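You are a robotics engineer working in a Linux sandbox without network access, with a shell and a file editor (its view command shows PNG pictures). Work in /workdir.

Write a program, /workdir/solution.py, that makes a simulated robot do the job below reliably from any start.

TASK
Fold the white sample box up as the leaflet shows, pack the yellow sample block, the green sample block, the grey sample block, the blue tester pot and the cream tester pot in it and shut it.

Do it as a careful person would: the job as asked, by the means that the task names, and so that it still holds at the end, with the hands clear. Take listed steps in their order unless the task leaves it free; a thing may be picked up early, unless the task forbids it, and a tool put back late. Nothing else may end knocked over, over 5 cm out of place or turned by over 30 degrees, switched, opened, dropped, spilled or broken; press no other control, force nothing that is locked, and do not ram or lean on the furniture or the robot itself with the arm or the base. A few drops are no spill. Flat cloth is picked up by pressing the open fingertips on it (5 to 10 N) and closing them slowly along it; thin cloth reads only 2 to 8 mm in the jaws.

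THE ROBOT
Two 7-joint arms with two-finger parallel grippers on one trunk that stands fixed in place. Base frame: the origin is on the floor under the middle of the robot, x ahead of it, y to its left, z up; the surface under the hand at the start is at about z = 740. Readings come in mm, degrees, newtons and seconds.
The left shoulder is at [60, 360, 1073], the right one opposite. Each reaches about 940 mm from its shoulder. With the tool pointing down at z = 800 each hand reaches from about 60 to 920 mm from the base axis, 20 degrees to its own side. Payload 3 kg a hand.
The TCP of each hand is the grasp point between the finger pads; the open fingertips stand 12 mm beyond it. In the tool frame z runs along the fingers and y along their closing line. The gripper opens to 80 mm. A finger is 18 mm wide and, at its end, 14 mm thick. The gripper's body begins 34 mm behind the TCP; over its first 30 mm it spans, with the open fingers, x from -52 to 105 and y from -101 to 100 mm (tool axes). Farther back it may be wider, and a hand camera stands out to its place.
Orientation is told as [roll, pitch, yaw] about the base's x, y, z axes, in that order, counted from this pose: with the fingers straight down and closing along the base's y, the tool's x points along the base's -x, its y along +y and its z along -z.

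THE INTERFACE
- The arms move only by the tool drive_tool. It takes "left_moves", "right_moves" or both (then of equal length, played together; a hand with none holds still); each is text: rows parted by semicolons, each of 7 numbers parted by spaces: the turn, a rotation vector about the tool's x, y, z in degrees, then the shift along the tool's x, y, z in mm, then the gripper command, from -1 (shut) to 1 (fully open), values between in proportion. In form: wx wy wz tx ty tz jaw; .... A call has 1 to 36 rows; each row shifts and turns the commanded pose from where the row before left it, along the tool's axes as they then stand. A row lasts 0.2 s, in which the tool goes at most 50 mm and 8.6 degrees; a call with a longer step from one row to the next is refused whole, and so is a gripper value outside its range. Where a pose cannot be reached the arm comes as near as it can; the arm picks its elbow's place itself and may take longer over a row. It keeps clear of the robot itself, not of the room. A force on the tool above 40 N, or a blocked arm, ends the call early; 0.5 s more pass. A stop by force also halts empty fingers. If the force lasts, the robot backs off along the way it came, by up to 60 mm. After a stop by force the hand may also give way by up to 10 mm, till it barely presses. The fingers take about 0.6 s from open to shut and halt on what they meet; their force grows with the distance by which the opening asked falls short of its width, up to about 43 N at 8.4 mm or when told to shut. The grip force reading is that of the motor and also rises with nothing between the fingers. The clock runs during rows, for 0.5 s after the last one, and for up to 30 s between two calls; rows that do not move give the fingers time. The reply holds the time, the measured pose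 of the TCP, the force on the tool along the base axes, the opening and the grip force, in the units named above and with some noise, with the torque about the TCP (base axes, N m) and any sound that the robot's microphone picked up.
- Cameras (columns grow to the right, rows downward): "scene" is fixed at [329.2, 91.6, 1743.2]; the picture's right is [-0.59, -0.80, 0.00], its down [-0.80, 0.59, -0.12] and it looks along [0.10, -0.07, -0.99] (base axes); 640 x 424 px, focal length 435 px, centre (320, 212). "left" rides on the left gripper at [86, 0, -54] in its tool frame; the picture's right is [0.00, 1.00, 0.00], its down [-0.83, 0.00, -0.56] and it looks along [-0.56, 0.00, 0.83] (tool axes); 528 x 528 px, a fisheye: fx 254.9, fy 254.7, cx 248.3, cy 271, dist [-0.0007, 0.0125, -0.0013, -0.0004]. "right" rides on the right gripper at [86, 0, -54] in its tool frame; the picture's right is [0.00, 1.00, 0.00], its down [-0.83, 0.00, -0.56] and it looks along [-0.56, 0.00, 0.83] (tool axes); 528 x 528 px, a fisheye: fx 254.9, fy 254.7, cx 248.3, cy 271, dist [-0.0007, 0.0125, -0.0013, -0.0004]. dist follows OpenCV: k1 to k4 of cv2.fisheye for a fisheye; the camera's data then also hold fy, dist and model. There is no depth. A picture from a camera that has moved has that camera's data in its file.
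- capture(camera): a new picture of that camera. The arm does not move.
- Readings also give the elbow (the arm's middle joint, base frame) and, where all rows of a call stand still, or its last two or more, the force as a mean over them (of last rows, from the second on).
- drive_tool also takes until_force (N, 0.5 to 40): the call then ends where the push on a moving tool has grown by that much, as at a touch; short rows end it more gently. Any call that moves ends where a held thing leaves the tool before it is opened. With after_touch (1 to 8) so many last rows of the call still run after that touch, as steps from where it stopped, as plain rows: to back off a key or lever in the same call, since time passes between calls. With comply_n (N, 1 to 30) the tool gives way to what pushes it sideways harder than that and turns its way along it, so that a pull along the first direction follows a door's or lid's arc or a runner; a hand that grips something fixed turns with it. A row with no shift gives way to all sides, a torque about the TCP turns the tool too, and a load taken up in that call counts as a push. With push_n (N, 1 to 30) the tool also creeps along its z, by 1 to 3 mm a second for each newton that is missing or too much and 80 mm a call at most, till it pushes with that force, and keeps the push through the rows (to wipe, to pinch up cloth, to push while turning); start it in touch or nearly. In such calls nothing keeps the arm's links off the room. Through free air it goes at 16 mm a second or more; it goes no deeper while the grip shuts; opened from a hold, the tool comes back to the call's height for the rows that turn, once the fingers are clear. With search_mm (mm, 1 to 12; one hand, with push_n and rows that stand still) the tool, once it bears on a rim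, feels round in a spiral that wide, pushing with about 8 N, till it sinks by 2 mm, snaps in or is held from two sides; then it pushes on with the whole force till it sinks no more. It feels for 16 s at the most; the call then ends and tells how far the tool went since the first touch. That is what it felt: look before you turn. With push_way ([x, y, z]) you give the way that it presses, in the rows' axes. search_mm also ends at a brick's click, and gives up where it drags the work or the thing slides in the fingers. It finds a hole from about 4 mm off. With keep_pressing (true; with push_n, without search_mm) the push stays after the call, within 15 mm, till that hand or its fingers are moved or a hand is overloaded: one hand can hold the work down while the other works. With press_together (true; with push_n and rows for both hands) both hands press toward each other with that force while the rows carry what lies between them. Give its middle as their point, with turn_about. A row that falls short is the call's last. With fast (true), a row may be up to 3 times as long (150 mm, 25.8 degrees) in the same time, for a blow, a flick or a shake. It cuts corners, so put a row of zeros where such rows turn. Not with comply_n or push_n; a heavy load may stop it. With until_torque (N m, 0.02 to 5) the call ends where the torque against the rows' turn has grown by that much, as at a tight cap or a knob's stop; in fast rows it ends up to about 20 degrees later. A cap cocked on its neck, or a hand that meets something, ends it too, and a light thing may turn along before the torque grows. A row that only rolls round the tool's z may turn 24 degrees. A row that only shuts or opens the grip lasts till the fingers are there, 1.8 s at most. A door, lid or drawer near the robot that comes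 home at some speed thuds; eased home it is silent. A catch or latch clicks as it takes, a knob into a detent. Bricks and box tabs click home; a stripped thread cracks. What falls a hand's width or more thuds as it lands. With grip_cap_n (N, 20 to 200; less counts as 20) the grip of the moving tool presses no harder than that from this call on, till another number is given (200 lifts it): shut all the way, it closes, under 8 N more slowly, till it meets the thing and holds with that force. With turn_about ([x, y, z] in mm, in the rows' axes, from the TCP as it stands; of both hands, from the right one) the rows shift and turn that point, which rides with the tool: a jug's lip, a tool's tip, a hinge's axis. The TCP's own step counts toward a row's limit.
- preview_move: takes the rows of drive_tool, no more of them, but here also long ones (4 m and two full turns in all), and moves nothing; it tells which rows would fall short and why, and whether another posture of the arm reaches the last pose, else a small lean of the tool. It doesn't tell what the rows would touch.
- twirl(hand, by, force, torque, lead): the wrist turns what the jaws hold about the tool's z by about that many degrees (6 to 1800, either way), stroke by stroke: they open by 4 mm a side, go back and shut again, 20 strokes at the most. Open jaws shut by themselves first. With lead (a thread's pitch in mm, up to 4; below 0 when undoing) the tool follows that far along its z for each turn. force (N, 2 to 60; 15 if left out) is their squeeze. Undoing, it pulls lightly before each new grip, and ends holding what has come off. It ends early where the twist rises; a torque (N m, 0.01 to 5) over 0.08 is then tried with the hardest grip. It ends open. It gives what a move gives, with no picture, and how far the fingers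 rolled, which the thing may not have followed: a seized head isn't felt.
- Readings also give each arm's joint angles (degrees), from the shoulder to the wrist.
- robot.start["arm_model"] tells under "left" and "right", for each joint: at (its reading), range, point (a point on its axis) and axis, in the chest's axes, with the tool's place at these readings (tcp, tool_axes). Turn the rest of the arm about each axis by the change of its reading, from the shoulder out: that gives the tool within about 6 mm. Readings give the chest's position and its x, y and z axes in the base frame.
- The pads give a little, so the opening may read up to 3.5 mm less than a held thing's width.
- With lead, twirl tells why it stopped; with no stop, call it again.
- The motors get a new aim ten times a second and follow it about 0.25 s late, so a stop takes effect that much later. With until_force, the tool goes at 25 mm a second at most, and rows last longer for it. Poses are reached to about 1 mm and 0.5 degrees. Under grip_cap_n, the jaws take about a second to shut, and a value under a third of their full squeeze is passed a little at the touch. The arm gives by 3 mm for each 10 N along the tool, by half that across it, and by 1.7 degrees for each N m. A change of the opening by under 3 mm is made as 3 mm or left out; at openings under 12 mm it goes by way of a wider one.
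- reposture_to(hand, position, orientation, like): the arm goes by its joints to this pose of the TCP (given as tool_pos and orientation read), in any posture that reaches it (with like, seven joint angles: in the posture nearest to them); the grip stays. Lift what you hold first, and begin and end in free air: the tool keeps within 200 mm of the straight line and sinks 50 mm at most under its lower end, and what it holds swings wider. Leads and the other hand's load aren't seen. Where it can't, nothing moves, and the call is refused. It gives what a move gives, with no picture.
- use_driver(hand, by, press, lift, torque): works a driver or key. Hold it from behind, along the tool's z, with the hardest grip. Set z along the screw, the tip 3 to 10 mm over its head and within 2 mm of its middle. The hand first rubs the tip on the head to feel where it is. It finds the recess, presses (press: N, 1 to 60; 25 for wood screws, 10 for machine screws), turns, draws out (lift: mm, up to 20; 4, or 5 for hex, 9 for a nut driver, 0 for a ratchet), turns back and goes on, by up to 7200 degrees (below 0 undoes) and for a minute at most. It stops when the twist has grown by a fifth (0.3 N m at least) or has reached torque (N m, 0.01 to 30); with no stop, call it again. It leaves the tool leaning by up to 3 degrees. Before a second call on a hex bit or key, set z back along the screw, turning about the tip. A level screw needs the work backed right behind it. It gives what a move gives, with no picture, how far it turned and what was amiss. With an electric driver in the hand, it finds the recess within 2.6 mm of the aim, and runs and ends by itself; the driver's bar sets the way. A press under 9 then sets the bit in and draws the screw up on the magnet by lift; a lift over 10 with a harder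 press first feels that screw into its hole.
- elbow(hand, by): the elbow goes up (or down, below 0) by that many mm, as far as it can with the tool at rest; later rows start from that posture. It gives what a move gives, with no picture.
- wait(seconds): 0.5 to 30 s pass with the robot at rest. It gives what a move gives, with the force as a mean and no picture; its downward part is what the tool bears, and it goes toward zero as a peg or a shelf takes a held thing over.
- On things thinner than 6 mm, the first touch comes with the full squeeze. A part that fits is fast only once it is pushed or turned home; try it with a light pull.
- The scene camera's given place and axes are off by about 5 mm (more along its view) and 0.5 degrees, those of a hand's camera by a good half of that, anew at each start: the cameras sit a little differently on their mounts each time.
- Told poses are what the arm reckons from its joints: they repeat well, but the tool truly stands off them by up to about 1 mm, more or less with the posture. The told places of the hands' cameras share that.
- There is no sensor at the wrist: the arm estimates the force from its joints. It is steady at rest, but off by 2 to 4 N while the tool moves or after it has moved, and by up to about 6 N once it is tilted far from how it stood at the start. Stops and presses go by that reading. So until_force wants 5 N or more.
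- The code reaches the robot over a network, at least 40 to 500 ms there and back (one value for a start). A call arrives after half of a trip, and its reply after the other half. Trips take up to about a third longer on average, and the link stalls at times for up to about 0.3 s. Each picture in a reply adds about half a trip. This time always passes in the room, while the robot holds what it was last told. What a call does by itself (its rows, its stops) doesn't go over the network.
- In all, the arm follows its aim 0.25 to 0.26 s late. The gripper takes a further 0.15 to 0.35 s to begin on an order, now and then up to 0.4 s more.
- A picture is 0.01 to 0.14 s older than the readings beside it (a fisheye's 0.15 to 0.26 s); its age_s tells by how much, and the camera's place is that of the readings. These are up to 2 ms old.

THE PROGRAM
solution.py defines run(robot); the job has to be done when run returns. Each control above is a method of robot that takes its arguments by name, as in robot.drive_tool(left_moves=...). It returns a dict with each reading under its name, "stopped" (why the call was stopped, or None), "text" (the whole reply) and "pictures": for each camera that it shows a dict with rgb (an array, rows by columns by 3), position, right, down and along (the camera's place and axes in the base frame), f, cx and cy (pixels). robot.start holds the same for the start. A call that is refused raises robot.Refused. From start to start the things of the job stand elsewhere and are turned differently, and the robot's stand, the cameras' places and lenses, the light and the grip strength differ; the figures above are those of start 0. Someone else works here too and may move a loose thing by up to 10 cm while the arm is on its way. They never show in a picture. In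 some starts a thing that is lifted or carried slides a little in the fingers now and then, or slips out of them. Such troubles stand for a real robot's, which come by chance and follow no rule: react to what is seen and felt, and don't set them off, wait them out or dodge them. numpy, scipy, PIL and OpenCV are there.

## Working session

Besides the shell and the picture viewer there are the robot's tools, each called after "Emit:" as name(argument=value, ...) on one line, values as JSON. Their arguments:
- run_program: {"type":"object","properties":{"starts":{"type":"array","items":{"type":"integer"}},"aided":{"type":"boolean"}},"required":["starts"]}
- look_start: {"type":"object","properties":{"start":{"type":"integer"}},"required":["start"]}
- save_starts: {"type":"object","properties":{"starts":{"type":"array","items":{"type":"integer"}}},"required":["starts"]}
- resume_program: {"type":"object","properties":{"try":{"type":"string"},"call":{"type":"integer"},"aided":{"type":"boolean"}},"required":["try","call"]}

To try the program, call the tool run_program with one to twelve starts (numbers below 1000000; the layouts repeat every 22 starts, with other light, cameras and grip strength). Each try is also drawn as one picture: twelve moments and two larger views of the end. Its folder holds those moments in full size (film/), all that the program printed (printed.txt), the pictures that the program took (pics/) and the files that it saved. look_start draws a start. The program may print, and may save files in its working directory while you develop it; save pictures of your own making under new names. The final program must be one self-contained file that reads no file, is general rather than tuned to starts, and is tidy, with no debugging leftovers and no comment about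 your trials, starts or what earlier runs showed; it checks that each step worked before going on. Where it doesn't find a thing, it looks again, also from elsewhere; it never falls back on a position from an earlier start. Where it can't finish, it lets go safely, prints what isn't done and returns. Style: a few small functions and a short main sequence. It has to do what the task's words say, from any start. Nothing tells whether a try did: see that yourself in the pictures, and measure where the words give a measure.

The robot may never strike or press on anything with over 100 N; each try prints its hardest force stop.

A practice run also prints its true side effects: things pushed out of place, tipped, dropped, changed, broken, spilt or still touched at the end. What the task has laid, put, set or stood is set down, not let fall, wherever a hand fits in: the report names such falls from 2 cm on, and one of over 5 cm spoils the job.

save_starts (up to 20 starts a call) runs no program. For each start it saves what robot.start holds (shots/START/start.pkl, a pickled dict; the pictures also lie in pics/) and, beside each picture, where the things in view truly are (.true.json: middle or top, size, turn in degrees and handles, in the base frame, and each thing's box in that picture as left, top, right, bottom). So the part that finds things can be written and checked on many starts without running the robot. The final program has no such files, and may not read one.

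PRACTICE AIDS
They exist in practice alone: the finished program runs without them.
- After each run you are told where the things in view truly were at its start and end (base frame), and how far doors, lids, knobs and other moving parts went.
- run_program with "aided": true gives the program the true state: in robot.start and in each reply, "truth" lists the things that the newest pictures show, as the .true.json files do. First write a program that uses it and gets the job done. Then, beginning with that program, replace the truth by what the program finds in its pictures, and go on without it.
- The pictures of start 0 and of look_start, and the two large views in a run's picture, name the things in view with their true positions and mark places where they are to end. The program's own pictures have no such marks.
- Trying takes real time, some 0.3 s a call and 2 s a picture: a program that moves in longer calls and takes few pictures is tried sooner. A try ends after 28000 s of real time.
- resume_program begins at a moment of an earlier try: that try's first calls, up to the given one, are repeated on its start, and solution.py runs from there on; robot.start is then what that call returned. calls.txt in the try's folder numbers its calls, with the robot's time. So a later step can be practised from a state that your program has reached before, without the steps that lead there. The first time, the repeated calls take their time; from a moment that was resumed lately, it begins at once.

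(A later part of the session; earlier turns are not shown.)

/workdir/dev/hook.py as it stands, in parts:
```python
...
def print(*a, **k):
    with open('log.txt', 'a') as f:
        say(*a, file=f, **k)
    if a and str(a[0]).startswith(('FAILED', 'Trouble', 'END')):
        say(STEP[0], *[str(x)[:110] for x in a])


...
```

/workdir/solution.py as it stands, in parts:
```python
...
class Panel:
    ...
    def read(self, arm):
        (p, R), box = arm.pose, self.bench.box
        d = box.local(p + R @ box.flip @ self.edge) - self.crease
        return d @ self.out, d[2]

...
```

View /tmp/open.png

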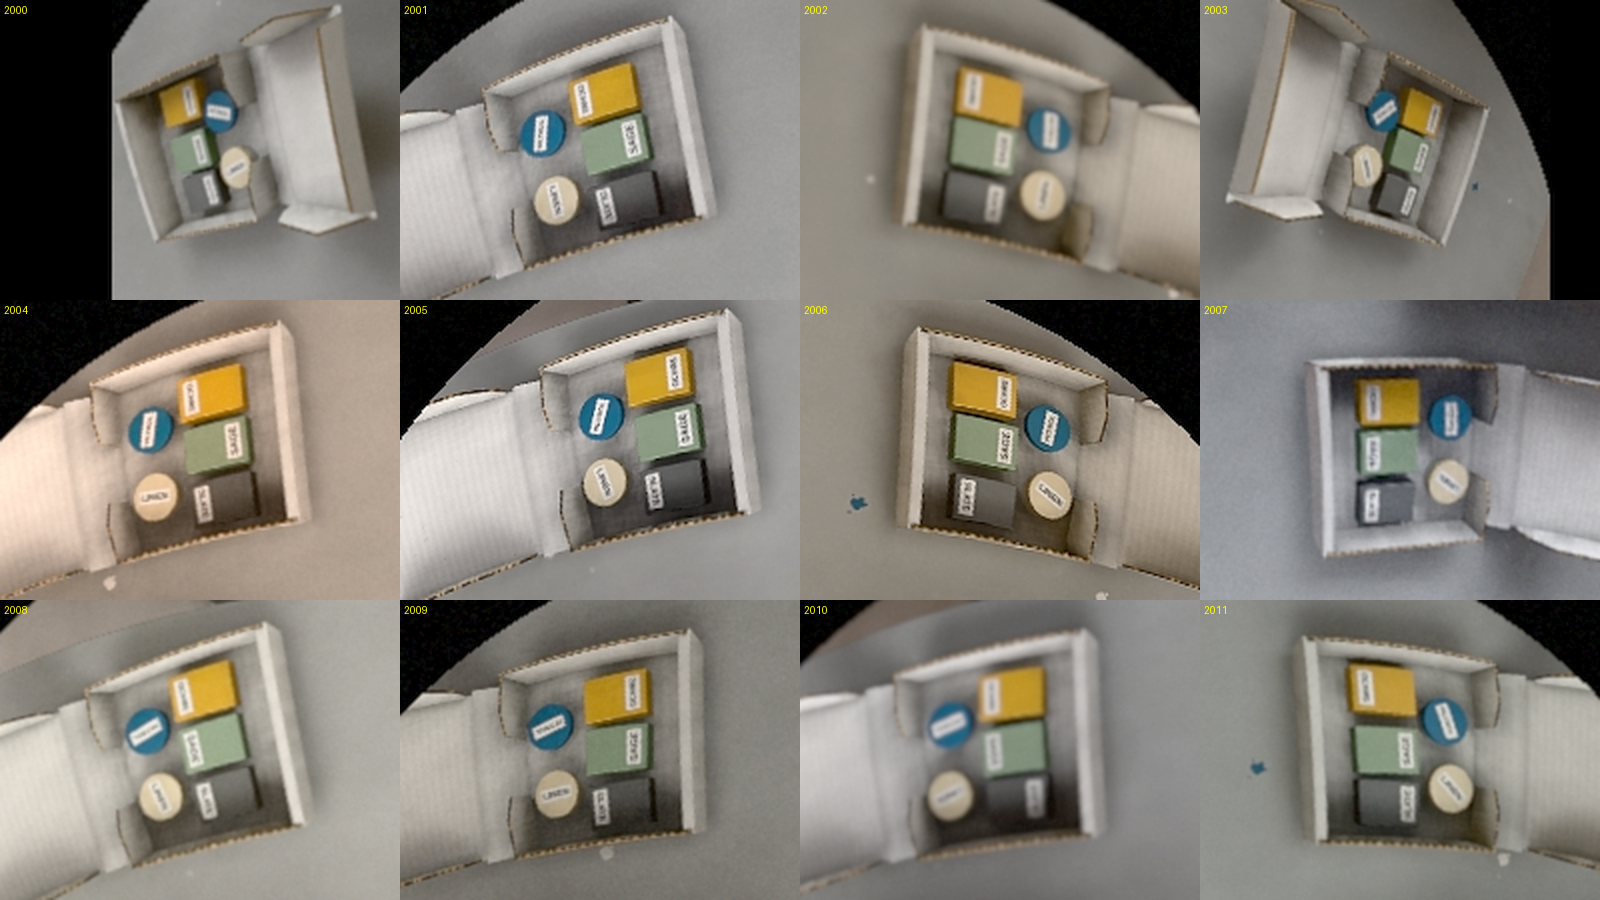

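View /tmp/shut.png

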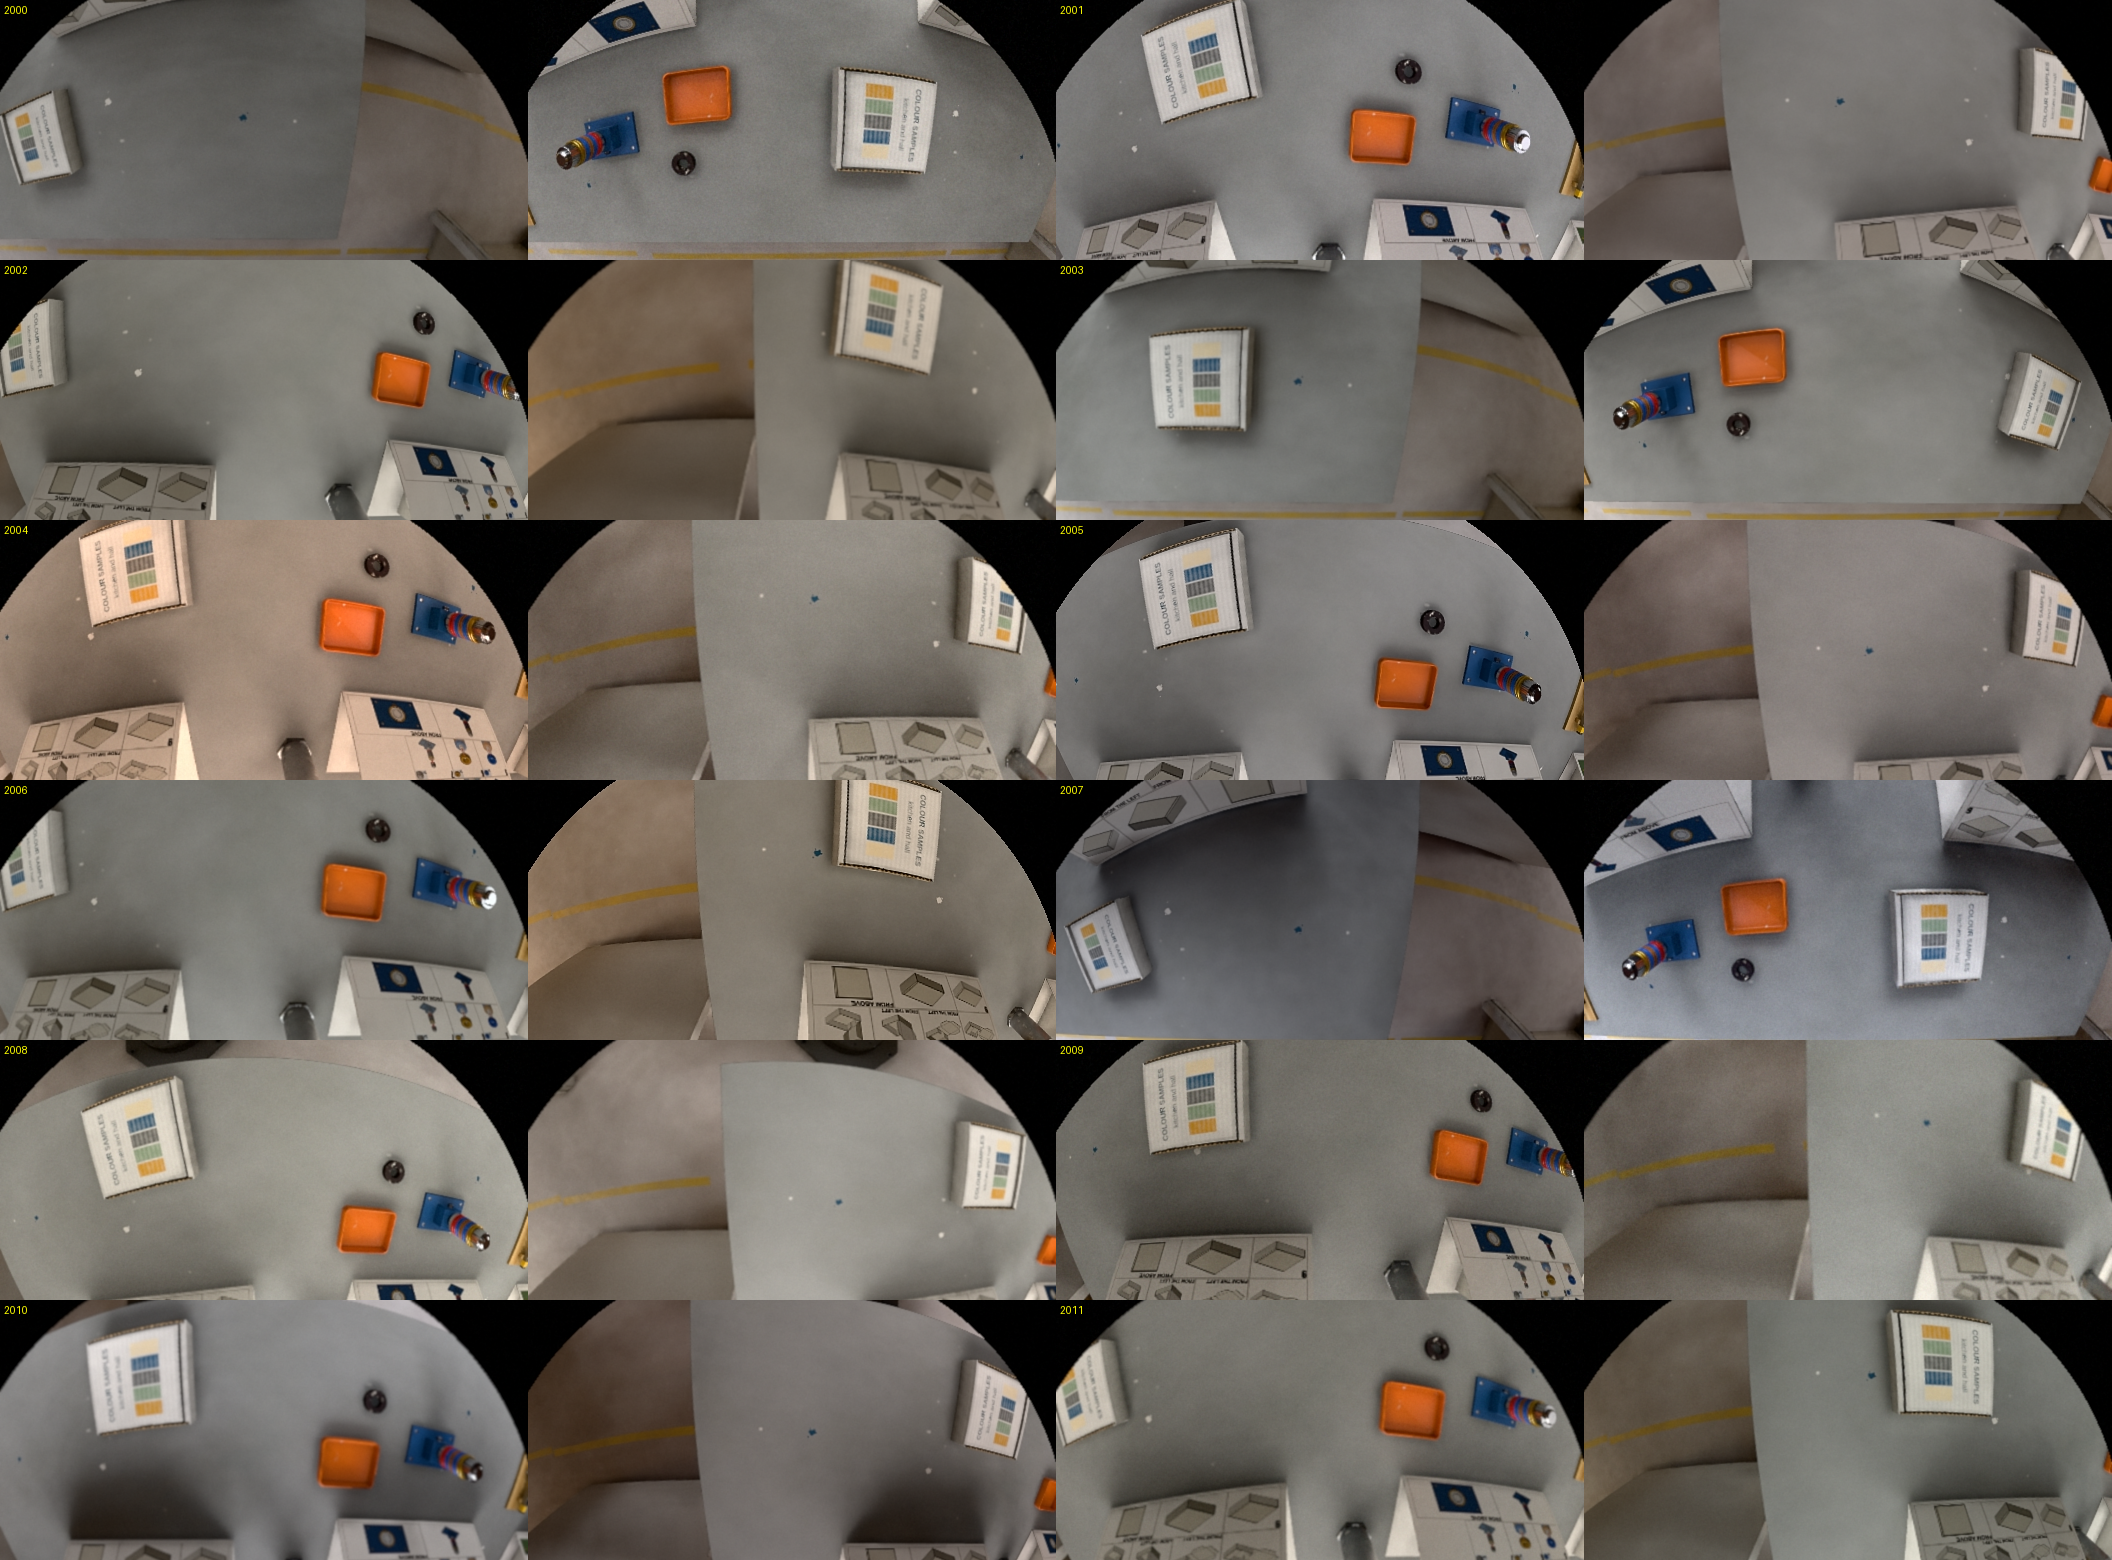

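```bash
cd /workdir; cmp solution.py bak/solution_run103.py && echo same; wc -l solution.py; python3 -c "import ast;ast.parse(open('solution.py').read());print('ok')"; grep -n -i -E "open\(|pickle|truth|imwrite|\.save\(|start [0-9]|run [0-9]|trial" solution.py | head; ls
```

```text
same
1324 solution.py
ok
bak
d3
dall
dev
dn
ds
dv
evk
mk
pics
pq
pr
pv
runs
shots
solution.py
src
start0
truth.py
v
```

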